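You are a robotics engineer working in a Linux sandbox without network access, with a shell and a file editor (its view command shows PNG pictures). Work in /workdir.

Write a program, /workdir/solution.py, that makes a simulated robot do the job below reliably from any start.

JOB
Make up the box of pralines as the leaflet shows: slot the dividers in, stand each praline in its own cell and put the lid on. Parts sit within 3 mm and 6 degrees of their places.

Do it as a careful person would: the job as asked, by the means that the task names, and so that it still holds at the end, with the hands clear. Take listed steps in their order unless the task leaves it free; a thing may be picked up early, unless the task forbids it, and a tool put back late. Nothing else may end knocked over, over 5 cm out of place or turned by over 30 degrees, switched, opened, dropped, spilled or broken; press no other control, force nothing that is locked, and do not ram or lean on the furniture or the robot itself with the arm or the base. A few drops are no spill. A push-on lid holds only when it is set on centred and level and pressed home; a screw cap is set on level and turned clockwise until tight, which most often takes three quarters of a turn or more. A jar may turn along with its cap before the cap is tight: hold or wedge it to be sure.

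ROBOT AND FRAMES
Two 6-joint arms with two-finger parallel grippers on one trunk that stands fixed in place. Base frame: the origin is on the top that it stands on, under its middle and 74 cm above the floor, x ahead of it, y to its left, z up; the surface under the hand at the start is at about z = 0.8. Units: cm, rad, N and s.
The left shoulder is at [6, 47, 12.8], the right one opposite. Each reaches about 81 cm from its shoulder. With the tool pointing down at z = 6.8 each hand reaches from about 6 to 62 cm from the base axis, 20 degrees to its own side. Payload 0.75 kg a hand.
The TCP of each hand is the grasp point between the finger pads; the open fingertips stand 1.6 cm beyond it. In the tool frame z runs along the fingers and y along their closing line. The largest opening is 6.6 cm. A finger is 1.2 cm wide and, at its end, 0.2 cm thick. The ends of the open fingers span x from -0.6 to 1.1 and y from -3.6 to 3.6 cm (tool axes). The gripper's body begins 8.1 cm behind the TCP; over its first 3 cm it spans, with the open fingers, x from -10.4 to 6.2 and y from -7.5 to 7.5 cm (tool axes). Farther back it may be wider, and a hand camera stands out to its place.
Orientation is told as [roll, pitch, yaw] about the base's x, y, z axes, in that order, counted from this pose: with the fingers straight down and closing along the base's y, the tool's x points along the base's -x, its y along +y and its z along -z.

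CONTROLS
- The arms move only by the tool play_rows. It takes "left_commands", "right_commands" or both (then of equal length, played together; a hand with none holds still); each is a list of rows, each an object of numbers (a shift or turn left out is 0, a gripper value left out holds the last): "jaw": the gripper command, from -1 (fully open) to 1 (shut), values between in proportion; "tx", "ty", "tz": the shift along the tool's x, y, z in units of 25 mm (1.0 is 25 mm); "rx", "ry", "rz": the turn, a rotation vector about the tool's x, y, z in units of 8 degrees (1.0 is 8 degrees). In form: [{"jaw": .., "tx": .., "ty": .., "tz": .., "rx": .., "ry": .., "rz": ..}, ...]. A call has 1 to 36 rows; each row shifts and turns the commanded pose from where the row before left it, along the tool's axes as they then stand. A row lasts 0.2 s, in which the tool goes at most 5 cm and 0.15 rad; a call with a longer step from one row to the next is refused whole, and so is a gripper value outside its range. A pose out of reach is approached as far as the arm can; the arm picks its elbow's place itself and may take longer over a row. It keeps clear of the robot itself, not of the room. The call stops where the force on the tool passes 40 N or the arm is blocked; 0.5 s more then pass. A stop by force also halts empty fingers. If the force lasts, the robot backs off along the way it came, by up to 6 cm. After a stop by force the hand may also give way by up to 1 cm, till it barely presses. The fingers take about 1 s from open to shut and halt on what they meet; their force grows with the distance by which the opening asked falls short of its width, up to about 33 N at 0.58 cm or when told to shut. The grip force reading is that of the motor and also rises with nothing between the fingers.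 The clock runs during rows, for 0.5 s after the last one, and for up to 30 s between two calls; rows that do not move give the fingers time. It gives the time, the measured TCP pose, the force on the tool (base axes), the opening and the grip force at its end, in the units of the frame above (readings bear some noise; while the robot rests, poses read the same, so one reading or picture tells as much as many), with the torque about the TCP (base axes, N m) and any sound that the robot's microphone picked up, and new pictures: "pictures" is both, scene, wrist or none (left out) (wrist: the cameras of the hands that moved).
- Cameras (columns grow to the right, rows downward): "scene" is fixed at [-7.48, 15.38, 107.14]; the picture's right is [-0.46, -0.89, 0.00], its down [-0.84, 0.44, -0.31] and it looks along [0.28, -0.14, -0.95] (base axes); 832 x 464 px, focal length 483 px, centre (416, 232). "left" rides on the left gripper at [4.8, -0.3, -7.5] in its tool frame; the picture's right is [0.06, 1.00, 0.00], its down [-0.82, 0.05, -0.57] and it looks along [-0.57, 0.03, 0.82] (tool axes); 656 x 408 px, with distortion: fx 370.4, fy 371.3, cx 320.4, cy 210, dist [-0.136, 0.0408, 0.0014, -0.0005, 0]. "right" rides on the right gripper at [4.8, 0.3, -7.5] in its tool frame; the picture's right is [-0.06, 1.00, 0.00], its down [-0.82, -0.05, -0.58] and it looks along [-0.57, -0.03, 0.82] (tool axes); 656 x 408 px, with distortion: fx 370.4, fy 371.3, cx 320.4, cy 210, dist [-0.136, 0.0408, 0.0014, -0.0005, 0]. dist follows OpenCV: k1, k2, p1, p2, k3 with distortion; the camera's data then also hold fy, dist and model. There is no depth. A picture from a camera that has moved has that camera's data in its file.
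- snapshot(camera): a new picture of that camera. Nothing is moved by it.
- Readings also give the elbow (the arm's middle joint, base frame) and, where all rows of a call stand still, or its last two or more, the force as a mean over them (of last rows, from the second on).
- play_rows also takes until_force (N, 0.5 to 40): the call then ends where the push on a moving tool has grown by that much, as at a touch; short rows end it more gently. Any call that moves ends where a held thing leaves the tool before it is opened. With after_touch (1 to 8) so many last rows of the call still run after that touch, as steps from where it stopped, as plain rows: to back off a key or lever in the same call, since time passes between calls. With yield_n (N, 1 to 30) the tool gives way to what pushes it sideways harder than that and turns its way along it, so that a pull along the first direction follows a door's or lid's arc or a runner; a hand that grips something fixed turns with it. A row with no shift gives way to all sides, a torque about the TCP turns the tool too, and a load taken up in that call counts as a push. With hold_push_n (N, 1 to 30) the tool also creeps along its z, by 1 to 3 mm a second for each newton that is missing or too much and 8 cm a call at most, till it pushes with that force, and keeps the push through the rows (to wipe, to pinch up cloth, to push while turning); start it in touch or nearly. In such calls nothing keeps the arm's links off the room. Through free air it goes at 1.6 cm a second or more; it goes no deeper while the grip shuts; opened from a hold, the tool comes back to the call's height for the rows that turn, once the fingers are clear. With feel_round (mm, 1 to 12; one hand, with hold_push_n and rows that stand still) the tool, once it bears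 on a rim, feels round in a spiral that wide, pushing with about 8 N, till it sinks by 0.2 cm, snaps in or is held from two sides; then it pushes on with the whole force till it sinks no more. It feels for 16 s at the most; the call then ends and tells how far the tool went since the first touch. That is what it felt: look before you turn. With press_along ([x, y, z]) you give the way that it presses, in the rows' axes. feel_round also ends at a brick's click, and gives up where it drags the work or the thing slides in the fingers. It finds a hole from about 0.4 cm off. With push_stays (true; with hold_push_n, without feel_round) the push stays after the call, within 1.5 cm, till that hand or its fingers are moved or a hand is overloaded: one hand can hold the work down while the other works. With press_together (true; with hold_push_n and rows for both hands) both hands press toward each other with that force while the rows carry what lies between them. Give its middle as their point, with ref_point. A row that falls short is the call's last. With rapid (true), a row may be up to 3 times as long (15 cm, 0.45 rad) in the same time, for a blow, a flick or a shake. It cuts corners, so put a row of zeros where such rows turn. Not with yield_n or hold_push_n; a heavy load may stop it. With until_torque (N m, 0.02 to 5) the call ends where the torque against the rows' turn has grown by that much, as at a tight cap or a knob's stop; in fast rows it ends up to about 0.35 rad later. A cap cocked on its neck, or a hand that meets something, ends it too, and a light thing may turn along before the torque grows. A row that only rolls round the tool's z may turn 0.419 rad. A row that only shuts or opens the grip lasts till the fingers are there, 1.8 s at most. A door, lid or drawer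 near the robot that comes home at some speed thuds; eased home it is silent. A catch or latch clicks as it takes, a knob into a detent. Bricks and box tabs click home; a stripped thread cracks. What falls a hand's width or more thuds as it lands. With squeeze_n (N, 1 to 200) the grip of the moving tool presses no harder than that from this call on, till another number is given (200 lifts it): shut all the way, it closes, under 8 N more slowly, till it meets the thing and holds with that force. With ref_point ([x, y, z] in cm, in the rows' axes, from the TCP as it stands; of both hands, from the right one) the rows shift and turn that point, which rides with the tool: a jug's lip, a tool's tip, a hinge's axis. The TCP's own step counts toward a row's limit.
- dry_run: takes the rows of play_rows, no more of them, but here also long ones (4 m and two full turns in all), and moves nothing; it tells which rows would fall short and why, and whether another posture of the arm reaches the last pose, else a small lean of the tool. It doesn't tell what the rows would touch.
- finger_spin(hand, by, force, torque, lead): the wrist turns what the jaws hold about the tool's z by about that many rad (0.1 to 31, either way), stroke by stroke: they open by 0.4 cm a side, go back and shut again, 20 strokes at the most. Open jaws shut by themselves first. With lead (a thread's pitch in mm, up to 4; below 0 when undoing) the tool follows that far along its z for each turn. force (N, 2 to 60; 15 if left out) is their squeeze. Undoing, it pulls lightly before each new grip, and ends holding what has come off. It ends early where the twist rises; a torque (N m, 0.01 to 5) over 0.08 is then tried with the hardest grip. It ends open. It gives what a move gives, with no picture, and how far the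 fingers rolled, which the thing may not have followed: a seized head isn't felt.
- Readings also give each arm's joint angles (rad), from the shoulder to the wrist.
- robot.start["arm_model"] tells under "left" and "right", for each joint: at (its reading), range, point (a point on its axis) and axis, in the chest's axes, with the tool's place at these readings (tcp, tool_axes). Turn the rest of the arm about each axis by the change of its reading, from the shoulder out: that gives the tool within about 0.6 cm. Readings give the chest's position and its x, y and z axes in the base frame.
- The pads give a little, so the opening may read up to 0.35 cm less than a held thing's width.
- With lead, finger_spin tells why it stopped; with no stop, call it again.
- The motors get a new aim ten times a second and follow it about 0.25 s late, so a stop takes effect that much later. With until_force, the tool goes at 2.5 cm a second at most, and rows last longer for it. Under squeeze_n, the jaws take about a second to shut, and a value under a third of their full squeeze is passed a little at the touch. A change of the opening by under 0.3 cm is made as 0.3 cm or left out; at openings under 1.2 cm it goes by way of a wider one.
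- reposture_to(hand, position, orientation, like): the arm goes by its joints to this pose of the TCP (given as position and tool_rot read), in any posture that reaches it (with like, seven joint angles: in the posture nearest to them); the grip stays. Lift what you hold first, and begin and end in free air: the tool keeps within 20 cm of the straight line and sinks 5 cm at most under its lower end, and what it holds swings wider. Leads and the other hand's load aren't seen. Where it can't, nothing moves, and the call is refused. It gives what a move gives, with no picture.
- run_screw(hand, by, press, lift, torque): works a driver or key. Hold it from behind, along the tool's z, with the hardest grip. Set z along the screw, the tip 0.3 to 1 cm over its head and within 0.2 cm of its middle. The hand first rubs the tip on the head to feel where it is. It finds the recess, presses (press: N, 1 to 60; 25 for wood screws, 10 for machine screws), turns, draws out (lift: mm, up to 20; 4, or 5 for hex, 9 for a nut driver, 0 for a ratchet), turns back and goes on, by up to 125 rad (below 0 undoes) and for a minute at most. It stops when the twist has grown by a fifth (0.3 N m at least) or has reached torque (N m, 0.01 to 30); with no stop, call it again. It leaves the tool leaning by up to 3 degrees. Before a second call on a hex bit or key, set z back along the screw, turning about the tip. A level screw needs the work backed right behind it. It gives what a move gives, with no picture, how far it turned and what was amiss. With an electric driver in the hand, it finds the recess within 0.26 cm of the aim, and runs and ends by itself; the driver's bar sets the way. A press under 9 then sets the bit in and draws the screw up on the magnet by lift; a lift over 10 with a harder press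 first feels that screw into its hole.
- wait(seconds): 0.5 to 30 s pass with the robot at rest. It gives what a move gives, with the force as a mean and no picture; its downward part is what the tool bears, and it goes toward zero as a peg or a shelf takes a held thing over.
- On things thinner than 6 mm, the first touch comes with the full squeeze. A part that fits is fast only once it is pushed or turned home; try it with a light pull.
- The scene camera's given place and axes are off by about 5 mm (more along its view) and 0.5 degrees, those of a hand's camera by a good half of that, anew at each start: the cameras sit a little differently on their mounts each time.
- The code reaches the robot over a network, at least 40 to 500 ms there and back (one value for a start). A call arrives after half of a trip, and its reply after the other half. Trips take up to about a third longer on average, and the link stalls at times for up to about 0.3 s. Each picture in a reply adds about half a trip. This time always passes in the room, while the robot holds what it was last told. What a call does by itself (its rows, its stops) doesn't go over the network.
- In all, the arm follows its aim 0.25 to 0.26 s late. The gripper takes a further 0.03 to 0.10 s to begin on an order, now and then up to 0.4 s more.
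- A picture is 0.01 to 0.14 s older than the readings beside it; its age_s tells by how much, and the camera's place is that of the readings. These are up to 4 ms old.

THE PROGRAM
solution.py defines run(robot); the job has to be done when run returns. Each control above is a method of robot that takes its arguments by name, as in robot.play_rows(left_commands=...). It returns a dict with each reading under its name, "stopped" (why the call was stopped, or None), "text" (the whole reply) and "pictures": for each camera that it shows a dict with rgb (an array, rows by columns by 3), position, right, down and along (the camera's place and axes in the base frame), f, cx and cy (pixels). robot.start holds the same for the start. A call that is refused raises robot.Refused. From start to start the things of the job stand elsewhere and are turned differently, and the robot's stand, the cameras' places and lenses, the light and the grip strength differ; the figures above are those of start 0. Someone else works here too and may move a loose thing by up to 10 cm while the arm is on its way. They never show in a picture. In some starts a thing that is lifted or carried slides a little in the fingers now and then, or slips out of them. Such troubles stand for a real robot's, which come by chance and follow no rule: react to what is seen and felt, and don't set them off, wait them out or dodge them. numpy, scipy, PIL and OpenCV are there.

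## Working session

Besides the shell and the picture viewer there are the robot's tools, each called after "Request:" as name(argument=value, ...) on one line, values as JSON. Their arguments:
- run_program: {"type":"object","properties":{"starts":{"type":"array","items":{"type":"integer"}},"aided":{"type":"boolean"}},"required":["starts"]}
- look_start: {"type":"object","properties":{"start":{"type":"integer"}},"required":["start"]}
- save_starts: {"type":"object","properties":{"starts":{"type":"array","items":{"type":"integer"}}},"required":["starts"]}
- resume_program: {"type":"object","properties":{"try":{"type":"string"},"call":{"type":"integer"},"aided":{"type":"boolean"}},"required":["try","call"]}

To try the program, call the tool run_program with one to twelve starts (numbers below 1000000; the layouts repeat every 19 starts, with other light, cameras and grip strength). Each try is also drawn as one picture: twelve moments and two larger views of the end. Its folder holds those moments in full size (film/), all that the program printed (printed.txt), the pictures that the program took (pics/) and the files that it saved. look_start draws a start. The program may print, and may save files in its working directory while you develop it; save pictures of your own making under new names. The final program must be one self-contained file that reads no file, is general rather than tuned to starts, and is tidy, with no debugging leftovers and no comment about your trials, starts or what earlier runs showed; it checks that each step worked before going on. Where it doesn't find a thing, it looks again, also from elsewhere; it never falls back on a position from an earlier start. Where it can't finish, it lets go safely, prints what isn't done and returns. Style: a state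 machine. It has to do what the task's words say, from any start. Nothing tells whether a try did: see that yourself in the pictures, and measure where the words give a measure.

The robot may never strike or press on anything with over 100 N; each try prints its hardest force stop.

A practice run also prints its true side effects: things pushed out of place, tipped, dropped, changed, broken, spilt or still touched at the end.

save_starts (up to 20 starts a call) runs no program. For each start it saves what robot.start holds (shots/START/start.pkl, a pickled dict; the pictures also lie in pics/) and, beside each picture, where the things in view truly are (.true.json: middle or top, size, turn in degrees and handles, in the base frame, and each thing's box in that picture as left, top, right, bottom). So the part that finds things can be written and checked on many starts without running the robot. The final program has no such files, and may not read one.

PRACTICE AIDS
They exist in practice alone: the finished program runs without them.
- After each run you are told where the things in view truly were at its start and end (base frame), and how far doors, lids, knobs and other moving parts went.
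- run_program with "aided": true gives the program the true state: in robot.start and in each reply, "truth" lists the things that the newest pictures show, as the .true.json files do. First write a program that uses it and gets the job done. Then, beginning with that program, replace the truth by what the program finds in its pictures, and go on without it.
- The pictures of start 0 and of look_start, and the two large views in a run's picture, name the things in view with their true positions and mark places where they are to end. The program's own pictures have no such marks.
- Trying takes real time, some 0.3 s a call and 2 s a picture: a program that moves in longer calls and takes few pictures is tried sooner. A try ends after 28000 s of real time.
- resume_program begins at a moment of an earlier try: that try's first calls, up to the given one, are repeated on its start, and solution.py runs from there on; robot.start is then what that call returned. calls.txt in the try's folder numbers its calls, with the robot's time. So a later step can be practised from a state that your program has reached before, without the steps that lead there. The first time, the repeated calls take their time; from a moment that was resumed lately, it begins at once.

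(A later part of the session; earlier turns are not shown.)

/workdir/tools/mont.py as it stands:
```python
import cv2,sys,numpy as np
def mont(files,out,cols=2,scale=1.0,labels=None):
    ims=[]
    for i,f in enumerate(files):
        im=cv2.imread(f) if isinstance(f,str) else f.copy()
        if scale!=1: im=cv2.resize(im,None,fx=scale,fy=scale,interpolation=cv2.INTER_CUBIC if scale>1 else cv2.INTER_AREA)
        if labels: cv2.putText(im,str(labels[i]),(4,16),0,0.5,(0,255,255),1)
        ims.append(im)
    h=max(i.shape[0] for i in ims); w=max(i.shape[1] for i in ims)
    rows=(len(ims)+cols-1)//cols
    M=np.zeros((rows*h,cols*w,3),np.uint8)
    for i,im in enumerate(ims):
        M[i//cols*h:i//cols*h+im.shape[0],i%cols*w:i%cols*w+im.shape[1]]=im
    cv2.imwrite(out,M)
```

```bash
cd /workdir && cat src/70_planning.py src/35_pralines.py
```

```text
# ---------------------------------------------------------------- planning

LEANS = np.radians(np.arange(-36, 37, 9))
GRIP_PLAY = 1.1  # how much wider than a thing the fingers come down on it


@dataclass(eq=False)
class Plan:
    """An arm's way to move a thing: the tool's pose in the thing's frame, and the pose in which the thing is to end."""
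    cost: float
    arm: Arm
    grip: np.ndarray
    goal: np.ndarray
    cell: tuple = None


def cheapest(options):
    return min(options, key=lambda option: option[0], default=(np.inf, None, None))


class Planner:
    """Plans the next move of a thing: into a cell if it can, else upright or nearer by way of the table."""

    def __init__(self, room, arms, thing, others):
        self.room, self.arms, self.thing, self.others = room, arms, thing, others
        self.opening = 2 * thing.kind.body.radius + GRIP_PLAY
        self.standing = tilt_of(thing.pose) < UPRIGHT

    def strain(self, arm, tool):
        """How awkward a pose is for an arm; infinite where it cannot work."""
        if not (arm.chain.reaches(shift(z=3) @ tool) and arm.chain.reaches(tool) and self.room.is_clear(tool)):
            return np.inf
        return np.sum((arm.chain.to_polar(tool)[3:] / [0.3, 0.3, 1.6]) ** 2) + 0.7 * max(0, 3.5 - arm.chain.slack(tool))

    def crowding(self, tool):
        return 30 * max(0, 0.7 - self.room.finger_room(tool, self.opening, self.others)) ** 2

    def tool_on(self, place, yaw, lean):
        """The tool with its fingertips on the thing if its middle is at a place."""
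        kind = self.thing.kind
        if self.standing:
            return tool_at(place + (kind.grip_height - kind.body.height / 2) * UP, yaw, lean) @ invert(TIPS)
        return tool_at(place, yaw, lean) @ shift(z=0.4) @ invert(TIPS)

    def grips(self, arm, lean):
        """The best grip at a lean for each way in which the thing then tilts, as cost, tool pose and that tilt."""
        pose, kind, found = self.thing.pose, self.thing.kind, {}
        step = np.pi / 12 if kind.body.round and kind is not LID else np.pi / 2
        for yaw in bearing(pose[:3, 0] if self.standing else pose[:3, 2]) + np.arange(0, 2 * np.pi, step):
            tool = self.tool_on(self.thing.place, yaw, lean)
            cost = self.strain(arm, tool)
            if np.isfinite(cost):
                ahead, aside, upward = pose[:3, 2] @ turn(z=yaw)[:3, :3]
                tilt = 0 if self.standing else np.arctan2(ahead, upward) if abs(aside) < 0.3 else np.nan
                cost += self.crowding(tool) + (0 if self.standing else 3 * abs(aside))
                found.setdefault(str(np.sign(tilt)), []).append((cost, tool, tilt))
        return [cheapest(options) for options in found.values()]

    def into_box(self, arm, tool, lean, cells):
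        """The best way to take the thing from a grip to one of some places in the box, as cost, its pose and the place."""
        kind, grip, options = self.thing.kind, invert(self.thing.pose) @ tool, []
        facing = turn(z=-bearing(tool[:3, 1]) + np.pi / 2) @ self.thing.pose if kind in ROUND else np.eye(4)
        facing[:3, 3] = 0, 0, kind.seat_height
        for cell, eighth in product(cells, (2, 6) if kind is LID else range(0, 8, 1 if kind in ROUND else 2)):
            goal = self.room.box @ on_table(*cell, eighth * np.pi / 4) @ facing
            options.append((self.strain(arm, shift(z=0.5) @ goal @ grip) + 0.3 * (eighth % 2 == 0)
                            + 0.08 * (6 - arm.side * cell[1]), goal, cell))
        return cheapest(options)

    def resting_places(self, arm, cells):
        """The few free places on the table from which the thing is best taken on, each with a cost."""
        def stretch(other, places):
            return np.maximum(np.linalg.norm((places - other.chain.shoulder)[..., :2], axis=-1) - 52, 0) ** 2 / 25

        places, room = self.room.free_places(self.others)
        costs = 0.03 * np.linalg.norm(places - self.thing.place, axis=1)
        if self.standing:
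            seats = apply(self.room.box, [(*cell, 0) for cell in cells])
            costs += 1.5 * np.maximum(4.5 - room, 0) + stretch(arm, places)
            costs += np.min([stretch(other, places) + stretch(other, seats).min() for other in self.arms], 0)
        else:
            costs += 0.7 * np.maximum(11 - room, 0) + (np.linalg.norm((places - arm.chain.shoulder)[:, :2], axis=1) - 37) ** 2 / 30
        return [(costs[k], places[k]) for k in np.argsort(costs)[:40:4]]

    def onto_table(self, arm, lean, places):
        """The best way to end with a lean at one of some places, as cost, place and yaw."""
        options = []
        for (cost, place), yaw in product(places, np.arange(0, 2 * np.pi, np.pi / 6)):
            if cost < cheapest(options)[0]:
                tool = self.tool_on(place + 1.3 * UP, yaw, lean)
                cost += self.strain(arm, tool)
                if tilt_of(self.thing.pose) > 1.8 and np.isfinite(cost):
                    cost += min(15, self.strain(arm, self.tool_on(place + 1.3 * UP, yaw, -lean)))
                options.append((cost + self.crowding(tool) if np.isfinite(cost) else cost, place, yaw))
        return cheapest(options)

    def plans(self, arm, cells):
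        thing, places, ends = self.thing, None, {}
        for lean in LEANS[2:-1] if self.standing else LEANS:
            for cost, tool, tilt in self.grips(arm, lean):
                grip = invert(thing.pose) @ tool
                if self.standing:
                    more, goal, cell = self.into_box(arm, tool, lean, cells)
                    yield Plan(cost + more, arm, grip, goal, cell)
                    if more < 3 or thing.kind is LID:
                        continue
                places = places or self.resting_places(arm, cells)
                for end in [lean] if self.standing or np.isnan(tilt) else LEANS:
                    if end not in ends:
                        ends[end] = self.onto_table(arm, end, places)
                    more, place, yaw = ends[end]
                    if np.isfinite(more):
                        goal = tool_at((0, 0, 0), yaw, end) @ invert(grip)
                        goal[:3, 3] = place + thing.kind.body.rest_height(goal) * UP
                        yield Plan(cost + more + 4 + 30 * tilt_of(goal) * (not self.standing), arm, grip, goal)

    def centrings(self, arm, cell, across):
        """Grips on the thing where it stands that close along a bearing."""
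        for side, lean in product((-1, 1), LEANS[2:-1]):
            tool = self.tool_on(self.thing.place, across + side * np.pi / 2, lean)
            yield Plan(self.strain(arm, tool), arm, invert(self.thing.pose) @ tool, self.thing.pose, cell)


def best_plan(plans):
    return min((plan for plan in plans if np.isfinite(plan.cost)), key=lambda plan: plan.cost, default=None)
# ---------------------------------------------------------------- pralines

SLAB = 1.4  # the height of the marble slab
UPRIGHT = 0.12  # the largest tilt that counts as standing


class Body:
    """A convex body from a profile of (radius, height, whether that ring shows as a line), its origin half way up.

    lines are further edges that show from above. Steps in tone under faint count for little.
    """

    def __init__(self, sides, profile, faint, lines=()):
        radii, heights, marked = np.array(profile, float).T
        self.round, self.radius, self.height, self.faint = sides > 4, radii.max(), heights.max(), faint
        angles = 2 * np.pi * (np.arange(sides) + 0.5) / sides
        ring = np.c_[np.cos(angles), np.sin(angles), np.zeros(sides)] / np.cos(np.pi / sides)
        corners = radii[:, None, None] * ring + (heights - self.height / 2)[:, None, None] * UP
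        around, upward = np.roll(corners, -1, 1) - corners, np.diff(corners, axis=0)
        walls = unit(np.cross(around[:-1], upward))
        faces = np.concatenate([np.tile(-UP, (1, sides, 1)), walls, np.tile(UP, (1, sides, 1))])
        edges = [(corners[i, j], around[i, j], faces[i, j], faces[i + 1, j], marked[i]) for i, j in np.ndindex(around.shape[:2])]
        edges += [(corners[i, j], upward[i, j], walls[i, j], walls[i, j - 1], 0) for i, j in np.ndindex(upward.shape[:2])]
        edges += [(start, end - start, UP, UP, 1) for start, end in np.array(lines)]
        pieces = []
        for start, along, *rest in edges:
            count = max(1, round(np.linalg.norm(along) / 0.25))
            pieces += [(start + along * (k + 0.5) / count, along / count, *rest) for k in range(count)]
        self.points, self.steps, self.one_face, self.other_face, self.marked = map(np.array, zip(*pieces))
        self.corners = corners.reshape(-1, 3)

    def rest_height(self, pose):
        """How high the middle is over the lowest point."""
        return -(self.corners @ pose[2, :3]).min()

    def visible(self, poses, eye):
        """For many poses: the indices of the pose and of each piece of edge that shows from a place."""
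        eyes = np.einsum("nij,ni->nj", poses[:, :3, :3], eye - poses[:, :3, 3])
        one, other = (eyes @ face.T > (face * self.points).sum(1) for face in (self.one_face, self.other_face))
        return np.nonzero((one != other) | (one & (self.marked > 0)))


@dataclass(eq=False)
class Kind:
    """A kind of loose thing. It stands out by contrast or more in the blend mix of log red, green and blue,
    and colours bounds its log ratios of red to green and of green to blue."""
    name: str
    body: Body
    grip_height: float
    mix: tuple
    contrast: float
    colours: tuple
    least_merit: float = 2.5
    squeeze: float = 2.5

    @property
    def seat_height(self):
        """How high its middle is when it is in its place."""
        return FLOOR + self.body.height / 2 + LID_HEIGHT * (self is LID)

    def has_colour(self, logs):
        ratios, (low, high) = -np.diff(logs, axis=-1), np.transpose(self.colours)
        return ((ratios > low) & (ratios < high)).all(-1)


DARK = Kind("dark praline", Body(32, [(1.39, 0, 1), (1.38, 1.25, 0), (1.18, 1.79, 0), (0.92, 2.09, 1), (0.73, 2.18, 1),
                                      (0.46, 2.27, 0)], 0.3), 1.05, (1, -1.7, 0), 0.3, ((0.08, 0.95), (-0.25, 0.7)))
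CHERRY = Kind("cherry praline", Body(32, [(1.0, 0, 1), (1.35, 0.63, 0), (1.38, 1.35, 0), (0.98, 2.1, 0), (0.25, 2.46, 0)], 0.7),
              1.1, (1, -1, 0), 0.6, ((1.1, 4), (-0.6, 0.4)), 1.3)
PISTACHIO = Kind("pistachio praline", Body(32, [(1.17, 0, 1), (1.38, 0.27, 0), (1.38, 1.96, 1), (1.09, 2.25, 1)], 0.2),
                 1.4, (-1, 2, -1), 0.2, ((-0.4, 0), (0.5, 1.6)))
LAYERED = Kind("layered praline", Body(4, [(1.17, 0, 1), (1.17, 0.85, 1), (1.17, 1.43, 1), (1.17, 2.28, 1)], 0.25),
               1.3, (0.3, 1, -1.02), 0.05, ((0, 0.3), (0.13, 0.52)))
PRALINES = [DARK, CHERRY, PISTACHIO, LAYERED]  # in the leaflet's order
ROUND = PRALINES[:3]
PATTERN = {(PITCH * (1 - row), PITCH * (1.5 - column)): kind
           for row, kinds in enumerate([(CHERRY, LAYERED, PISTACHIO, DARK),
                                        (CHERRY, DARK, DARK, CHERRY),
                                        (DARK, PISTACHIO, LAYERED, CHERRY)]) for column, kind in enumerate(kinds)}

LID_HEIGHT = 3.0
RIBBON = [[(2.2 * end, side, -1.135), (9 * end, side, -1.135)] for end in (1, -1) for side in (0.39, -0.39)]
RIBBON += [[(9 * end, -0.39, -1.135), (9 * end, 0.39, -1.135)] for end in (1, -1)]
LID = Kind("lid", Body(24, [(1.08, 0, 0), (1.52, 0.72, 0), (1.58, 1.3, 0), (1.43, 1.75, 0), (1.02, 2.27, 0)], 0.5, RIBBON),
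           0.55, (0.5, 0.5, -1), 0.25, ((0.05, 0.7), (0.55, 2)), 4.0, 9.0)


@dataclass(eq=False)
class Thing:
    """A praline, or the lid by its bow, with the pose of its middle and how sure the sighting is."""
    kind: Kind
    pose: np.ndarray
    merit: float = 0.0
    ray: np.ndarray = None

    @property
    def place(self):
        return self.pose[:3, 3]

    def guesses(self):
        """The places along the ray on which it was seen at which it could stand."""
        levels = np.array([LID_HEIGHT] if self.kind is LID else [0, SLAB]) + self.kind.body.height / 2
        return [self.place + self.ray * (level - self.place[2]) / min(self.ray[2], -0.2) for level in levels]


def spot_blobs(picture, kinds, height):
    """The things that show as blobs of about 3 cm in their kind's colour, as if they were at a height."""
    rgb, seen = picture.from_above(height)
    logs = np.log(rgb + 4)
    middles = cv2.GaussianBlur(logs, (0, 0), 0.45 / MAP_STEP)
    seen = cv2.erode(seen.astype(np.uint8), np.ones((3, 3), np.uint8)) > 0
    ring = [np.round(2.4 / MAP_STEP * np.array([np.cos(a), np.sin(a)])).astype(int) for a in np.arange(10) * np.pi / 5]
    blobs = []
    for kind in kinds:
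        outer = np.where(seen, middles @ np.float32(kind.mix), 99)
        inner = np.where(seen, cv2.GaussianBlur(logs @ np.float32(kind.mix), (0, 0), 0.75 / MAP_STEP), np.float32(-99))
        for peak in np.argwhere((inner == cv2.dilate(inner, np.ones((9, 9), np.uint8))) & seen & kind.has_colour(middles)):
            around = np.sort(outer[tuple(np.clip(peak + ring, 0, np.array(seen.shape) - 1).T)])
            strength = (inner[tuple(peak)] - around[-4]) / kind.contrast
            if strength > 1:
                place = MAP[tuple(peak)] + height * UP
                blobs.append(Thing(kind, shift(*place), strength, unit(place - picture.pose[:3, 3])))
    return blobs


def colour_steps(picture, pixels, normals, reach, faint):
    """The offset of the nearest clear step in colour along each normal, and how clear it is (0 to 1)."""
    steps = np.arange(-reach - 2, reach + 2.1, dtype=np.float32)
    where = pixels.astype(np.float32)[:, None] + steps[:, None] * normals.astype(np.float32)[:, None]
    profile = np.concatenate([cv2.remap(picture.tones, part, None, cv2.INTER_LINEAR, borderMode=cv2.BORDER_REPLICATE)
                              for part in np.array_split(where, len(where) // 30000 + 1)])
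    change = profile[:, 2:] - profile[:, :-2]
    rise = np.sqrt(np.einsum("nsc,nsc->ns", change, change))
    before, peak, after = rise[:, :-2], rise[:, 1:-1], rise[:, 2:]
    clarity = (peak >= after) * (peak > before) * np.maximum(peak - 0.35 * faint, 0) / (peak + 0.7 * faint)
    best = np.arange(len(pixels)), (clarity * np.exp(-0.5 * (steps[2:-2] / reach) ** 2)).argmax(1)
    vertex = 0.5 * (before[best] - after[best]) / np.minimum(before[best] - 2 * peak[best] + after[best], -1e-6)
    return steps[2:-2][best[1]] + np.clip(vertex, -0.5, 0.5), clarity[best]


def by_trial(trials, parts):
    """Rows of values sorted into one line for each trial, filled up with zeros."""
    tables = []
    for trial, part in zip(trials, parts):
        column = np.arange(len(trial)) - np.searchsorted(trial, trial)
        tables.append(np.zeros((trial[-1] + 1, column.max() + 1) + part.shape[1:]))
        tables[-1][trial, column] = part
    return np.concatenate(tables, 1)


def fit_body(pictures, body, poses, leeway, reaches=(8, 8, 6, 4, 3, 2)):
    """Fit many trial poses at once, each within a leeway along and about the base's axes; give poses and scores."""
    poses, count = np.array(poses), len(pictures)
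    prior = np.diag(np.r_[leeway, np.full(3 * count, 0.07)] ** -2)
    moved = np.zeros((len(poses), len(prior)))
    for reach in reaches:
        trials, views = [], []
        for k, picture in enumerate(pictures):
            camera, own = picture.pose, slice(6 + 3 * k, 9 + 3 * k)
            trial, piece = body.visible(poses, camera[:3, 3])
            arms, steps = (np.einsum("nij,nj->ni", poses[trial, :3, :3], part[piece]) for part in (body.points, body.steps))
            rays = arms + poses[trial, :3, 3] + moved[trial, own] - camera[:3, 3]
            seen = rays @ camera[:3, :3]
            pixels, normals = picture.edge_normals(seen, steps @ camera[:3, :3])
            across = np.cross(unit(rays), steps)
            jacobian = np.zeros((len(trial), len(prior)))
            jacobian[:, :3] = jacobian[:, own] = unit(across) * picture.focal[0] / seen[:, 2:]
            jacobian[:, 3:6] = np.cross(arms, jacobian[:, :3])
            length = np.linalg.norm(across, axis=1) * sample(picture.clear, pixels)
            trials.append(trial)
            views.append((jacobian, length, *colour_steps(picture, pixels, normals, reach, body.faint)))
        jacobian, length, misses, clarity = (by_trial(trials, parts) for parts in zip(*views))
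        left = misses
        for _ in range(2):
            weighted = (jacobian * (4 * length * clarity / (1 + (left / (0.35 * reach)) ** 2))[..., None]).swapaxes(1, 2)
            change = np.linalg.solve(weighted @ jacobian + prior, weighted @ misses[..., None] - (moved @ prior)[..., None])
            left = misses - (jacobian @ change)[..., 0]
        moved += change[..., 0]
        poses[:, :3, :3] = Rotation.from_rotvec(change[:, 3:6, 0]).as_matrix() @ poses[:, :3, :3]
        poses[:, :3, 3] += change[:, :3, 0]
    return poses, (length * (clarity * np.exp(-0.5 * (left / 0.9) ** 2) - 0.3)).sum(1) / count


def tilt_of(pose):
    return np.arccos(np.clip(pose[..., 2, 2], -1, 1))


def attitudes(kind):
    """Turns that cover the ways in which a kind may lie; every twelfth is enough for a rough search."""
    if kind is LID:
        turns = [(yaw, 0) for yaw in np.arange(0, np.pi, np.pi / 36)]
    elif kind.body.round:
        turns = [(2.4 * k, np.arccos(1 - k / 60)) for k in range(121)]
    else:
        turns = [(yaw, tilt) for tilt in (0, np.pi / 2) for yaw in np.arange(0, np.pi / 2 + tilt, np.pi / 22)]
    return np.array([turn(z=yaw) @ turn(y=tilt) for yaw, tilt in turns])


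def stood_up(pose):
    return shift(*pose[:3, 3]) @ turn(z=bearing(pose[:3, 0] + pose[:3, 2]))


def search_body(pictures, kind, places):
    """The thing of a kind that lies near one of some places; in doubt it stands upright."""
    body, turns, leeway = kind.body, attitudes(kind), (1, 1, 0.25, 0.06, 0.06, 0.1)
    rough = turns[::12] if body.round and kind is not LID else turns[::2]
    starts = [shift(*(place + offset)) @ rough for place in places for offset in lattice((0.45, 0.45), (0.45, 0.45), (0, 1))]
    poses, scores = fit_body(pictures, body, np.concatenate(starts), leeway)
    poses = np.r_[poses[np.argsort(-scores)[:10]], shift(*poses[scores.argmax(), :3, 3]) @ turns]
    poses, scores = fit_body(pictures, body, poses, leeway)
    best = poses[np.argsort(-scores)[:5]]
    upright, free = (refine_body(pictures, kind, group, (1, 1, 0.2, lean, lean, 0.1))
                     for group, lean in (([stood_up(pose) for pose in best], 0.002), (best, 0.06)))
    STATE["rival"] = upright.merit, free.merit, np.degrees(tilt_of(free.pose))  #D
    return free if free.merit > 1.08 * upright.merit + 0.3 and tilt_of(free.pose) > UPRIGHT else upright


def refine_body(pictures, kind, poses, leeway, span=0.15):
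    """The best fit from a few poses, each tried with shifts of up to span along the axes in which it is free."""
    shifts = [shift(*offset) for offset in lattice(*((span * (free > 0.2), 0.15) for free in leeway[:3]))]
    poses, scores = fit_body(pictures, kind.body, [step @ pose for pose in poses for step in shifts], leeway, (6, 5, 4, 3, 2))
    return Thing(kind, poses[scores.argmax()], scores.max())
```

```bash
cd /workdir && cat src/10_geometry.py src/15_debug.py src/50_calibration.py; cat build.py
```

```text
"""Make up a box of pralines: slot the dividers in, fill the cells and put the lid on.

Lengths are in cm and angles in rad. A pose is a 4 x 4 matrix in the base frame.
"""
from dataclasses import dataclass
from itertools import product

import cv2
import numpy as np
from scipy.ndimage import map_coordinates
from scipy.optimize import least_squares
from scipy.spatial.transform import Rotation


class Setback(Exception):
    """A step did not work. The job goes on from the given state, or else tries the same one again."""

    def __init__(self, reason, state=None):
        super().__init__(reason)
        self.state = state


# ---------------------------------------------------------------- geometry

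UP = np.array([0.0, 0.0, 1.0])
POINTING_DOWN = np.diag([-1.0, 1.0, -1.0, 1.0])


def shift(x=0.0, y=0.0, z=0.0):
    pose = np.eye(4)
    pose[:3, 3] = x, y, z
    return pose


def turn(x=0.0, y=0.0, z=0.0):
    """The pose that turns by a rotation vector."""
    pose = np.eye(4)
    pose[:3, :3] = cv2.Rodrigues(np.array([x, y, z], float))[0]
    return pose


def to_pose(vector):
    return shift(*vector[:3]) @ turn(*vector[3:])


def to_vector(pose):
    return np.r_[pose[:3, 3], Rotation.from_matrix(pose[:3, :3]).as_rotvec()]


def invert(pose):
    inverse = np.eye(4)
    inverse[:3, :3] = pose[:3, :3].T
    inverse[:3, 3] = -pose[:3, 3] @ pose[:3, :3]
    return inverse


def apply(pose, points):
    return np.asarray(points, float) @ pose[:3, :3].T + pose[:3, 3]


def difference(goal, pose):
    """The shift and turn, in base axes, that lead from pose to goal."""
    return np.r_[goal[:3, 3] - pose[:3, 3], Rotation.from_matrix(goal[:3, :3] @ pose[:3, :3].T).as_rotvec()]


def nudge(pose, change):
    """The pose shifted, and turned about its own origin, in base axes."""
    moved = turn(*change[3:]) @ pose
    moved[:3, 3] = pose[:3, 3] + change[:3]
    return moved


def on_table(x, y, yaw):
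    return shift(x, y) @ turn(z=yaw)


def tool_at(place, yaw=0.0, lean=0.0):
    """A tool pose that points down; a lean swings its fingers the way that its camera looks."""
    return shift(*place) @ turn(z=yaw) @ turn(y=-lean) @ POINTING_DOWN


def bearing(vector):
    return np.arctan2(vector[1], vector[0])


def wrap(angle, period=2 * np.pi):
    return (angle + period / 2) % period - period / 2


def unit(vectors):
    return vectors / (np.linalg.norm(vectors, axis=-1, keepdims=True) + 1e-12)


def lattice(*spans):
    """All points of a grid about the origin, from a half width and a step for each axis."""
    return np.array(list(product(*(step * np.arange(-round(half / step), round(half / step) + 1) for half, step in spans))))


def distance(a, b):
    """The distance between two places as seen from above."""
    return float(np.hypot(a[0] - b[0], a[1] - b[1]))
import pickle, time
np.set_printoptions(suppress=True, linewidth=200, precision=2)
LOG = []
LAGS = []
STATE = dict(tag="", truth=None, extra={})
def note(*a):
    print(*[round(x, 2) if isinstance(x, float) else x for x in a], flush=True)
def record(picture):
    a = picture.arm
    picture.index = len(LOG)
    LOG.append(dict(tag=STATE["tag"], cam=a.name if a else "scene", data={k: v for k, v in picture.data.items() if k != "rgb"},
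                    sum=int(picture.data["rgb"].sum()), joints=picture.joints, opening=picture.opening, truth=STATE["truth"],
                    errors=a.joint_errors.copy() if a else None, mount=a.mount.copy() if a else None, extra=dict(STATE["extra"])))
class Spy:
    def __init__(s, robot):
        s.robot = robot; s.start = robot.start; s.Refused = robot.Refused; s.calls = 0; s.clock = 0
    def __getattr__(s, name):
        def call(**k):
            r = getattr(s.robot, name)(**k); s.calls += 1
            if r.get("truth"): STATE["truth"] = r["truth"]
            s.clock = r.get("clock", s.clock)
            return r
        return call
    def save(s):
        pickle.dump(({k: v for k, v in s.start.items() if k != "pictures"}, LOG), open("log.pkl", "wb")); pickle.dump(LAGS, open("lags.pkl", "wb"))
def mm(v): return np.asarray(v) * np.repeat([10, 57.3], 3)
# ---------------------------------------------------------------- calibration

class Calibration:
    """Joint errors of the arms and places of the fixed things, from sightings by the hand cameras."""

    def __init__(self, arms):
        self.arms = arms
        self.places = {}
        self.sightings = []

    def pose_of(self, name):
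        return on_table(*self.places[name])

    def add(self, name, picture, fit):
        chain, joints, thing = picture.arm.chain, picture.joints + picture.arm.joint_errors, self.pose_of(name)
        slides, turns = chain.jacobian(joints).reshape(2, 3, 6)
        slides = slides + np.cross(turns.T, thing[:3, 3] - chain.pose(joints)[:3, 3]).T
        play = 0.0015 * np.r_[thing[:3, :3].T @ slides, thing[:3, :3].T @ turns]
        spread = np.linalg.inv(fit.information) + play @ play.T + np.diag(np.repeat([0.03, 0.001], 3) ** 2)
        self.sightings.append((name, picture.arm, picture.joints, fit.pose, np.linalg.inv(np.linalg.cholesky(spread))))
        self.solve()

    def solve(self):
        names = list(self.places)
        reaches = [arm.chain.jacobian(arm.chain.home)[:3] for arm in self.arms]

        def unpack(values):
            return dict(zip(self.arms, values[:12].reshape(2, 6))), dict(zip(names, values[12:].reshape(-1, 3)))

        def misses(values):
            errors, places = unpack(values)
            rows = [values[:12] / 0.045, (values[12:] - start[12:]) / 100]
            rows += [reach @ errors[arm] / 0.7 for arm, reach in zip(self.arms, reaches)]
            for name, arm, joints, seen, weight in self.sightings:
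                camera = arm.chain.pose(joints + errors[arm]) @ arm.mount
                rows.append(weight @ to_vector(invert(camera @ seen) @ on_table(*places[name])))
            return np.concatenate(rows)

        start = np.concatenate([arm.joint_errors for arm in self.arms] + [self.places[name] for name in names])
        result = least_squares(misses, start, jac=lambda v: numeric_jacobian(misses, v), x_scale="jac",
                               loss="soft_l1", f_scale=2.5, max_nfev=20, ftol=1e-4)
        errors, self.places = unpack(result.x)
        self.residual = result.fun[18 + 3 * len(names):].reshape(-1, 6)  #D
        for arm in self.arms:
            arm.joint_errors = errors[arm]
import sys,glob,re
final='final' in sys.argv
extra=[a for a in sys.argv[1:] if a.endswith('.py')]
parts=sorted(glob.glob('/workdir/src/[0-9]*.py'))
if extra: parts=[p for p in parts if not p.endswith('_job.py')]+extra
if final: parts=[p for p in parts if 'debug' not in p]
txt='\n\n\n'.join(open(p).read().strip('\n') for p in parts)+'\n'
if final: txt=''.join(l for l in txt.splitlines(True) if not l.rstrip().endswith('#D'))
open('/workdir/lib_only.py' if 'lib' in sys.argv else '/workdir/solution.py','w').write(txt)
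```

```bash
cd /workdir && cat src/20_picture.py src/30_shapes.py; cat tools/dev.py
```

```text
# ---------------------------------------------------------------- pictures

FINGER_OUTLINE = np.array([(-0.38, 0, 1.55), (-0.38, 0.03, 1.2), (-2.9, 0.74, -5.8), (-2.9, 6.5, -5.8),
                           (1.75, 6.5, -3.6), (1.75, 2.4, -3.5), (0.85, 0.35, 1.3), (0.8, 0, 1.6)])
FINGER_EDGES = np.array([[(-0.380, 0.030, 1.2), (-1.899, 0.456, -3.0)],
                         [(1.485, 1.813, -2.16), (0.807, 0.343, 1.2)],
                         [(0.28, -0.006, 1.558), (-0.28, -0.004, 1.533)]])

MAP_STEP = 0.25
MAP = np.stack(np.meshgrid(np.arange(-10, 70, MAP_STEP), np.arange(-66, 66, MAP_STEP), 0, indexing="ij"), -1)[:, :, 0]


def sample(channel, pixels):
    where = [pixels[..., 1].ravel(), pixels[..., 0].ravel()]
    return map_coordinates(channel, where, order=1, mode="nearest").reshape(pixels.shape[:-1])


class Picture:
    """A picture with its lens and, for a hand camera, the state of its arm."""

    def __init__(self, data, arm=None):
        self.rgb = cv2.GaussianBlur(data["rgb"].astype(np.float32), (0, 0), 0.7)
        self.tones = np.sqrt(self.rgb + 5)
        self.size = np.array(self.rgb.shape[1::-1])
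        self.focal = np.array([data["f"], data.get("fy", data["f"])])
        self.centre = np.array([data["cx"], data["cy"]]) - 0.5
        self.distortion = np.array(data.get("dist", np.zeros(5)), float)
        self.given_pose = shift(*data["position"])
        self.given_pose[:3, :3] = Rotation.from_matrix(np.c_[data["right"], data["down"], data["along"]]).as_matrix()
        self.arm = arm
        self.data = data  #D
        self.joints = arm.joints.copy() if arm else None
        self.opening = arm.opening if arm else None
        self.clear = self.clear_view()

    @property
    def pose(self):
        """Where the camera stood, by the newest calibration."""
        if self.arm is None:
            return self.given_pose
        return self.arm.chain.pose(self.joints + self.arm.joint_errors) @ self.arm.mount

    def project(self, points):
        """Pixels of points given in the camera's frame."""
        x, y = np.moveaxis(np.clip(points[..., :2] / np.maximum(points[..., 2:], 0.1), -1.4, 1.4), -1, 0)
        k1, k2, p1, p2, k3 = self.distortion
        r = x * x + y * y
        gain = 1 + r * (k1 + r * (k2 + r * k3))
        bent = [x * gain + 2 * p1 * x * y + p2 * (r + 2 * x * x), y * gain + p1 * (r + 2 * y * y) + 2 * p2 * x * y]
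        return np.stack(bent, -1) * self.focal + self.centre

    def rays(self, pixels):
        """Rays through pixels, in the camera's frame."""
        pixels = np.asarray(pixels, float)
        rays = np.concatenate([(pixels - self.centre) / self.focal, np.ones(pixels.shape[:-1] + (1,))], -1)
        for _ in range(6):
            rays[..., :2] += (pixels - self.project(rays)) / self.focal
        return rays

    def pixels(self, places):
        return self.project(apply(invert(self.pose), places))

    def places(self, pixels, height):
        """Where the rays through pixels meet a level plane."""
        pose = self.pose
        rays = self.rays(pixels) @ pose[:3, :3].T
        return pose[:3, 3] + rays * ((height - pose[2, 3]) / np.minimum(rays[..., 2:], -0.05))

    def from_above(self, height):
        """The picture drawn on the map of the table at a height, and where it shows that."""
        pixels = self.pixels(MAP + height * UP).astype(np.float32)
        return cv2.remap(self.rgb, pixels, None, cv2.INTER_LINEAR), cv2.remap(self.clear, pixels, None, cv2.INTER_LINEAR) > 0.5

    def edge_normals(self, points, directions):
        pixels = self.project(points)
        along = unit(self.project(points + 0.01 * directions) - pixels)
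        return pixels, np.c_[-along[:, 1], along[:, 0]]

    def clear_view(self):
        """A mask that is 1 wherever neither the fingers nor the picture's border are near."""
        mask = np.zeros(self.rgb.shape[:2], np.uint8)
        mask[2:-2, 2:-2] = 1
        if self.arm:
            outline = np.linspace(FINGER_OUTLINE, np.roll(FINGER_OUTLINE, -1, 0), 10, axis=1).reshape(-1, 3)
            for side in (1, -1):
                finger = (outline + [0, self.opening / 2, 0]) * [1, side, 1]
                cv2.fillPoly(mask, [self.project(apply(invert(self.arm.mount), finger)).round().astype(np.int32)], 0)
        return cv2.erode(mask, np.ones((7, 7), np.uint8)).astype(np.float32)


def seek_edges(channel, pixels, normals, reach):
    """Find the nearest strong rise of a channel along each normal; give its pixel and a weight."""
    steps = np.arange(-reach - 1, reach + 1.01, 0.5)
    profile = sample(channel, pixels[:, None] + steps[None, :, None] * normals[:, None])
    rise, steps = profile[:, 2:] - profile[:, :-2], steps[1:-1]
    peaks = np.zeros(rise.shape, bool)
    peaks[:, 1:-1] = (rise[:, 1:-1] >= rise[:, 2:]) & (rise[:, 1:-1] > rise[:, :-2])
    merit = peaks * np.sqrt(np.maximum(rise, 0)) * np.exp(-0.5 * (steps / reach) ** 2)
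    best, rows = np.clip(merit.argmax(1), 1, len(steps) - 2), np.arange(len(pixels))
    before, peak, after = (rise[rows, best + k] for k in (-1, 0, 1))
    offset = steps[best] + 0.5 * np.clip(0.5 * (before - after) / np.minimum(before - 2 * peak + after, -1e-6), -1, 1)
    weights = np.where((merit.max(1) > 0) & (peak > 3), np.minimum(peak / 12, 1), 0)
    return pixels + offset[:, None] * normals, weights


@dataclass
class Fit:
    """A thing's pose in the camera's frame, and how well its edges agree with the picture."""
    pose: np.ndarray
    information: np.ndarray
    agreeing: int
    share: float


def match_edges(picture, channel, edges, pose, slides, turns):
    """The pose, among slides and turns in the thing's own frame, at which its edges best match the picture."""
    points, directions = edges
    if len(points) < 6:
        return pose
    soft = cv2.GaussianBlur(channel, (0, 0), 1.2)
    slopes = np.dstack([cv2.Sobel(soft, cv2.CV_32F, 1, 0), cv2.Sobel(soft, cv2.CV_32F, 0, 1)])
    slopes *= (picture.clear / (np.linalg.norm(slopes, axis=2) + 25))[..., None]
    slides, trials = slides @ pose[:3, :3].T, []
    for trial in (pose @ turned for turned in turns):
        seen = apply(trial, points)
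        normals = picture.edge_normals(seen, directions @ trial[:3, :3].T)[1]
        pixels = np.clip(picture.project((seen + slides[:, None]).astype(np.float32)).round().astype(int), 0, picture.size - 1)
        match = (slopes[pixels[..., 1], pixels[..., 0]] * normals).sum((1, 2))
        trials.append((match.max(), shift(*slides[match.argmax()]) @ trial))
    return max(trials, key=lambda trial: trial[0])[1]


def fit_edges(picture, channel, edges_at, pose, leeway, reaches):
    """Move a pose, within its leeway along and about its own axes, until the edges lie on the picture's.

    edges_at(pose) gives points on the edges and directions that have the brighter side on their right.
    """
    start, prior = pose, np.diag(np.asarray(leeway, float) ** -2)
    for count, reach in enumerate(np.repeat(reaches, 2)):
        if count % 4 == 0:
            points, directions = edges_at(pose)
            if len(points) < 6:
                return Fit(start, prior, 0, 0.0)
        pixels, normals = picture.edge_normals(apply(pose, points), directions @ pose[:3, :3].T)
        found, strength = seek_edges(channel, pixels, normals, reach)
        for _ in range(3):
            seen = apply(pose, points)
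            pixels = picture.project(seen)
            slope = 1e4 * ((picture.project(seen + 1e-4 * pose[:3, :3].T[:, None]) - pixels) * normals).sum(2).T
            jacobian = np.c_[slope, np.cross(points, slope)]
            misses = ((found - pixels) * normals).sum(1)
            weights = strength / (1 + (misses / (0.2 * reach)) ** 2)
            information = jacobian.T @ (jacobian * weights[:, None]) + prior
            pull = jacobian.T @ (weights * misses) - prior @ to_vector(invert(start) @ pose)
            pose = pose @ to_pose(np.linalg.solve(information, pull))
    agree = (strength > 0) & (np.abs(misses) < 1)
    return Fit(pose, information, int(agree.sum()), float(agree.mean()))


def fit_mount(pictures, mount):
    """Find where the camera truly sits on the hand from the outlines of the fingers."""
    points = np.concatenate([np.linspace(*edge, count) for edge, count in zip(FINGER_EDGES, (24, 18, 6))])
    directions = np.repeat(FINGER_EDGES[:, 1] - FINGER_EDGES[:, 0], (24, 18, 6), 0)
    directions = np.r_[directions, directions * [-1, 1, -1]]
    outlines = [np.concatenate([(points + [0, p.opening / 2, 0]) * [1, side, 1] for side in (1, -1)]) for p in pictures]
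    greys = [p.rgb.mean(2) for p in pictures]
    shifts = np.array(list(product(np.arange(-0.9, 0.91, 0.1), repeat=3)))
    contrast = np.zeros(len(shifts))
    for picture, outline, grey in list(zip(pictures, outlines, greys))[:2]:
        soft = np.log(cv2.GaussianBlur(grey, (0, 0), 2) + 10)
        normals = picture.edge_normals(apply(invert(mount), outline), directions @ mount[:3, :3])[1]
        pixels = picture.project(apply(invert(mount), outline - shifts[:, None]))
        contrast += (sample(soft, pixels + 3 * normals) - sample(soft, pixels - 3 * normals)).mean(1)
    change = np.r_[shifts[contrast.argmax()], 0, 0, 0]
    for reach in (10, 6, 4, 3, 2):
        view, targets = invert(nudge(mount, change)), []
        for picture, outline, grey in zip(pictures, outlines, greys):
            pixels, normals = picture.edge_normals(apply(view, outline), directions @ view[:3, :3].T)
            found, weights = seek_edges(grey, pixels, normals, reach)
            targets.append((found, normals * (weights * ((pixels > 3) & (pixels < picture.size - 4)).all(1))[:, None]))

        def misses(change):
            view = invert(nudge(mount, change))
            rows = [((found - picture.project(apply(view, outline))) * normals).sum(1)
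                    for picture, outline, (found, normals) in zip(pictures, outlines, targets)]
            return np.concatenate(rows + [change / np.repeat([0.6, 0.005], 3)])

        change = least_squares(misses, change, loss="cauchy", f_scale=0.2 * reach, x_scale="jac",
                               jac=lambda c: numeric_jacobian(misses, c), max_nfev=8).x
    return nudge(mount, change)


def numeric_jacobian(function, values, step=1e-4):
    base = function(values)
    return np.stack([(function(values + step * e) - base) / step for e in np.eye(len(values))], 1)
# ---------------------------------------------------------------- box, rack and dividers

PITCH = 4.0
FLOOR, RIM = 1.2, 2.98
DIVIDER_HEIGHT = 1.8
RACK_FLOOR = 0.8


@dataclass(eq=False)
class Divider:
    """A divider: the pose of the middle of its lower edge in the rack and in the box, y along it."""
    long: bool
    in_rack: np.ndarray
    in_box: np.ndarray

    @property
    def half_length(self):
        return 8.2 if self.long else 6.2

    @property
    def show_height(self):
        """How high over the floor of the box its ends show best to the watching hand."""
        return 3.3 if self.long else 9.0


DIVIDERS = [Divider(True, shift(-5.6, 0, RACK_FLOOR), shift(2, 0, FLOOR)),
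            Divider(True, shift(-2.8, 0, RACK_FLOOR), shift(-2, 0, FLOOR))]
DIVIDERS += [Divider(False, shift(2.8 * k, 0, RACK_FLOOR), shift(0, PITCH * (k - 1), FLOOR) @ turn(z=np.pi / 2))
             for k in range(3)]


class Shape:
    """A thing built of convex prisms, each with a tone from 0 (dark) to 1 (bright); nan is unknown."""
    backdrop = np.nan
    mix = (1.0, 0.0, -0.9)  # the blend of red, green and blue in which the tones show

    def __init__(self):
        self.planes, self.tones, self.edges = [], [], []

    def plate(self, pose, outline, thickness, tone, top=None, tracked=True):
        """Add a plate with an outline in the y and z of a pose, between two values of its x."""
        near, far = (apply(pose, [(x, y, z) for y, z in outline]) for x in thickness)
        following = np.roll(near, -1, 0)
        faces = np.array([near[:3], far[:3], *zip(near, following, far)])
        normals = unit(np.cross(faces[:, 1] - faces[:, 0], faces[:, 2] - faces[:, 0]))
        normals *= np.sign((normals * (faces[:, 0] - (near + far).mean(0) / 2)).sum(1))[:, None]
        planes, tones = np.tile([0, 0, 1, 1e6], (8, 1)), np.full(8, float(tone))
        planes[:len(faces)] = np.c_[normals, (normals * faces[:, 0]).sum(1)]
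        if top is not None:
            tones[planes[:, 2] > 0.9] = top
        self.planes.append(planes)
        self.tones.append(tones)
        if tracked:
            self.edges += [*zip(near, following), *zip(far, np.roll(far, -1, 0)), *zip(near, far)]

    def block(self, pose, xs, ys, zs, tone, **options):
        self.plate(pose, [(ys[0], zs[0]), (ys[1], zs[0]), (ys[1], zs[1]), (ys[0], zs[1])], xs, tone, **options)

    def comb(self, pose, teeth, half_length, height, thickness, tone, **options):
        """Add a row of plates parted by slots with flared mouths."""
        slot = np.array([(0.157, 0), (0.157, height - 0.41), (0.27, height)])
        end = np.array([(half_length, 0), (half_length, height)])
        for k in range(teeth):
            left = slot + [(k - teeth / 2) * PITCH, 0] if k else end * [-1, 1]
            right = slot * [-1, 1] + [(k + 1 - teeth / 2) * PITCH, 0] if k < teeth - 1 else end
            self.plate(pose, np.r_[left[::-1], right], thickness, tone, **options)

    def divider(self, divider, pose, tone):
        faces, length = (-0.105, 0.105), divider.half_length
        if divider.long:
            self.comb(pose, 4, length, DIVIDER_HEIGHT, faces, tone, top=1.0)
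            self.block(pose, faces, (-5, 5), (0, DIVIDER_HEIGHT / 2), tone, tracked=False)
        else:
            self.comb(pose @ shift(z=DIVIDER_HEIGHT) @ turn(y=np.pi), 3, length, DIVIDER_HEIGHT, faces, tone, top=1.0)
            self.block(pose, faces, (-3, 3), (DIVIDER_HEIGHT / 2, DIVIDER_HEIGHT), tone, top=1.0, tracked=False)

    def hand(self, tool):
        """Add a shut hand, which only hides things."""
        self.plate(tool, [(-3.4, -5), (3.4, -5), (0.4, 1.7), (-0.4, 1.7)], (-0.9, 1.2), np.nan, tracked=False)

    def trace(self, origin, rays):
        """The depth and the tone of what each ray meets first."""
        planes = np.array(self.planes, np.float32)
        rates = (rays.astype(np.float32) @ planes[..., :3].reshape(-1, 3).T).reshape(len(rays), len(planes), 8)
        rates[np.abs(rates) < 1e-9] = 1e-9
        depths = (planes[..., 3] - planes[..., :3] @ origin.astype(np.float32)) / rates
        entries = np.where(rates < 0, depths, -1e9)
        entry = entries.max(2)
        entry[(entry > np.where(rates > 0, depths, 1e9).min(2)) | (entry < 0)] = np.inf
        rows, first = np.arange(len(rays)), entry.argmin(1)
        tones = np.array(self.tones)[first, entries[rows, first].argmax(1)]
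        return entry[rows, first], np.where(np.isfinite(entry[rows, first]), tones, self.backdrop)

    def visible_edges(self, picture, pose, spacing=0.35):
        """Points on the edges that show with a clear step in tone, the brighter side on their right."""
        points, directions = [], []
        for a, b in self.edges:
            count = max(1, int(np.linalg.norm(b - a) / spacing))
            points.append(a + (b - a) * (np.arange(count)[:, None] + 0.5) / count)
            directions.append(np.tile(b - a, (count, 1)))
        points, directions = np.concatenate(points), unit(np.concatenate(directions))
        seen, camera = apply(pose, points), invert(pose)
        pixels, normals = picture.edge_normals(seen, directions @ pose[:3, :3].T)
        keep = np.flatnonzero((seen[:, 2] > 1) & (sample(picture.clear, pixels) > 0.5))

        def beside(offset):
            return self.trace(camera[:3, 3], picture.rays(pixels[keep] + offset * normals[keep]) @ camera[:3, :3].T)

        (left_depth, left), (right_depth, right) = beside(-0.15), beside(0.15)
        shows = (np.abs(np.minimum(left_depth, right_depth) - seen[keep, 2]) < 0.12) & (np.abs(right - left) > 0.27)
        keep, left, right = keep[shows], left[shows], right[shows]
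        wide = (np.abs(beside(-1.8)[1] - left) < 0.27) & (np.abs(beside(1.8)[1] - right) < 0.27)
        return points[keep[wide]], directions[keep[wide]] * np.sign(right - left)[wide, None]

    def channel(self, picture):
        return picture.rgb @ np.float32(self.mix)

    def fit(self, picture, pose, leeway=(3.0, 0.15), reaches=(8, 6, 4, 3, 2, 2)):
        return fit_edges(picture, self.channel(picture), lambda at: self.visible_edges(picture, at),
                         pose, np.repeat(leeway, 3), reaches)

    def search(self, picture, pose, span):
        """The best fit within span of a pose; on a poor one, the search goes on at other heights."""
        step, fits = 2.5 * pose[2, 3] / picture.focal[0], []
        turns = [turn(z=yaw) for yaw, in lattice((0.016 * span, 0.016 * span))]
        for rise in np.array([0, 0.3, -0.3, 0.6, -0.6, 0.9, -0.9]) * span:
            start = shift(*(rise * unit(-pose[:3, 3]))) @ pose
            start = match_edges(picture, self.channel(picture), self.visible_edges(picture, start, 0.6), start,
                                lattice((span, step), (span, step), (0, 1)), turns)
            fits.append(self.fit(picture, start))
            if fits[-1].share > 0.87:
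                break
        return max(fits, key=lambda fit: fit.share * (fit.agreeing > 40))


class BoxShape(Shape):
    """The blue box with its slotted gold lining, its long side along y."""
    backdrop = 0.4

    def __init__(self, dividers=(), pralines=()):
        super().__init__()
        height = RIM - FLOOR
        for quarter in range(4):
            pose = turn(z=quarter * np.pi / 2) @ shift(z=FLOOR)
            inner, half, teeth = (7.96, 5.96, 3) if quarter % 2 else (5.96, 7.96, 4)
            self.comb(pose, teeth, half, height, (inner, inner + 0.32), 1.0)
            self.block(pose, (inner + 0.32, inner + 0.55), (-half - 0.55, half + 0.55), (0, height - 0.1), 0.0, tracked=False)
            self.block(pose, (inner + 1.14, inner + 2.3), (-0.7 * half, 0.7 * half), (-0.4, -0.05), np.nan, tracked=False)
        self.block(np.eye(4), (-7.05, 7.05), (-9.04, 9.04), (0.8, FLOOR), 0.0)
        self.block(np.eye(4), (-8.6, 8.6), (-10.6, 10.6), (0, 0.8), 0.7, tracked=False)
        for divider in dividers:
            self.divider(divider, divider.in_box, 0.8)
        for middle in pralines:
            self.block(shift(*middle), (-1.4, 1.4), (-1.4, 1.4), (-1.15, 1.15), np.nan, tracked=False)


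class RackShape(Shape):
    """The wooden rack with the dividers that stand in it."""
    backdrop = 0.0
    mix = (0.3, 1.0, -0.8)

    def __init__(self, dividers):
        super().__init__()
        for divider in dividers:
            self.divider(divider, divider.in_rack, 0.55)
        self.block(np.eye(4), (-6.9, 6.9), (-4.5, 4.5), (0, RACK_FLOOR), 0.3, tracked=False)
        for side in (-1, 1):
            self.block(shift(y=4 * side), (-6.9, 6.9), (-0.5, 0.5), (RACK_FLOOR, 1.5), 0.4, tracked=False)


def fit_divider(picture, box, placed, divider, pose, tool, spans):
    """Fit a held divider in its own plane; the box is given in the camera's frame and all else in the box's."""
    def edges_at(seen):
        there, scene = invert(box) @ seen, BoxShape(placed)
        scene.edges = []
        scene.divider(divider, there, 0.8)
        scene.hand(tool)
        points, directions = scene.visible_edges(picture, box, 0.12)
        return apply(invert(there), points), directions @ there[:3, :3]

    gold, seen = BoxShape().channel(picture), box @ pose
    leeway, reaches = (0.02, 0.3, 1, 0.2, 0.005, 0.002), (4, 3, 2, 2)
    fit = fit_edges(picture, gold, edges_at, seen, leeway, reaches)
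    for span in spans:
        if fit.share < 0.88:
            start = match_edges(picture, gold, edges_at(seen), seen, lattice((0, 1), (span, 0.1), (span, 0.1)),
                                [turn(x=pitch) for pitch, in lattice((0.2 * span, 0.02))])
            fit = max(fit, fit_edges(picture, gold, edges_at, start, leeway, reaches), key=lambda fit: fit.share)
    fit.pose = invert(box) @ fit.pose
    return fit


def blobs_on_table(picture, mask, height, areas):
    """Middle, yaw of the short side and area of each patch of a mask whose size on the table fits."""
    mask = cv2.morphologyEx((mask * picture.clear).astype(np.uint8), cv2.MORPH_OPEN, np.ones((3, 3), np.uint8))
    mask = cv2.morphologyEx(mask, cv2.MORPH_CLOSE, np.ones((7, 7), np.uint8))
    found = []
    for contour in cv2.findContours(mask, cv2.RETR_EXTERNAL, cv2.CHAIN_APPROX_SIMPLE)[0]:
        if cv2.contourArea(contour) > 400:
            outline = picture.places(contour[:, 0], height)[:, :2].astype(np.float32)
            middle, sides, angle = cv2.minAreaRect(outline)
            area = cv2.contourArea(outline)
            if areas[0] < area < areas[1] and max(sides) < 26:
                found.append((*middle, wrap(np.radians(angle) + (sides[0] > sides[1]) * np.pi / 2, np.pi), area))
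    return found


def blue_patches(picture):
    red, green, blue = np.moveaxis(picture.rgb, 2, 0)
    return blobs_on_table(picture, (blue > 1.25 * red + 4) & (blue > 1.08 * green + 2), FLOOR, (60, 340))


def wooden_patches(picture):
    red, green, blue = np.moveaxis(picture.rgb, 2, 0)
    return blobs_on_table(picture, (red > 1.12 * green) & (red > 1.7 * blue + 5) & (green > blue), 1.5, (70, 260))
import sys,glob,pickle,time,os
sys.path.insert(0,'/workdir/tools')
for _p in sorted(glob.glob('/workdir/src/[0-9]*.py')):
    exec(compile(open(_p).read(),_p,'exec'))
from mont import mont
np.set_printoptions(suppress=True,linewidth=220,precision=2)
class FakeRobot:
    def __init__(s,st): s.start=st
def survey(n):
    st,rk,log=pickle.load(open(f'/workdir/runs/005_start{n}/log.pkl','rb'));rb=FakeRobot(st)
    arms={c:Arm(rb,c) for c in('left','right')};pics=[]
    for l in log:
        a=arms.get(l['cam'])
        if a:a.read(l['read'])
        p=Picture(l['pic'],a);p.tag=l['tag'];p.truth=l['truth'];pics.append(p)
    return st,rk,arms,pics
def bgr(pic,g=.7): return np.ascontiguousarray((255*(np.clip(pic.rgb[...,::-1],0,255)/255.)**g).astype(np.uint8))
def dots(im,uv,col=(0,255,0),s=1,r=1):
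    for u in uv: cv2.circle(im,tuple(np.round(((u+.5)*s-.5)*8).astype(int)),int(r*8),col,-1,cv2.LINE_AA,3)
    return im
def overlay(pic,shape,pose,s=1):
    im=cv2.resize(bgr(pic),None,fx=s,fy=s,interpolation=cv2.INTER_CUBIC)
    P,D=shape.visible_edges(pic,pose,.2)
    return dots(im,pic.project(apply(pose,P)),s=s,r=.8)[::-1,::-1].copy()
def load(run):
    """pictures of a run, lazily"""
    d=glob.glob(f'/workdir/runs/{run}')[0];st,log=pickle.load(open(d+'/log.pkl','rb'));rb=FakeRobot(st)
    files=sorted(glob.glob(d+'/pics/*.png'),key=lambda f:int(os.path.basename(f).split('_')[0]));files=[f for f in files if not os.path.basename(f).startswith('000')]
    import copy
    arms={c:Arm(rb,c) for c in('left','right')}
    def get(i,final=False):
        l=log[i];rgb=cv2.imread(files[i])[...,::-1].copy();assert int(rgb.sum())==l['sum'],(files[i],len(files),len(log))
        a=None
        if l['cam']!='scene':
            a=copy.copy(arms[l['cam']]);m=[x for x in log if x['cam']==l['cam']][-1] if final else l
            a.joints=l['joints'];a.opening=l['opening'];a.joint_errors=m['errors'];a.mount=m['mount']
        p=Picture(dict(l['data'],rgb=rgb),a);p.tag=l['tag'];p.truth=l['truth'];p.extra=l['extra'];return p
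    return st,log,get
def show(run,idx,cols=3,scale=.8,out='/workdir/v/a.png',box=None,g=.8):
    st,log,get=load(run);ims=[]
    for i in idx:
        p=get(i);im=bgr(p,g);im=im[::-1,::-1] if p.arm else im
        if box: im=im[box[1]:box[3],box[0]:box[2]]
        ims.append(np.ascontiguousarray(im))
    mont(ims,out,cols=cols,scale=scale,labels=[f"{i} {log[i]['tag']}" for i in idx])
```

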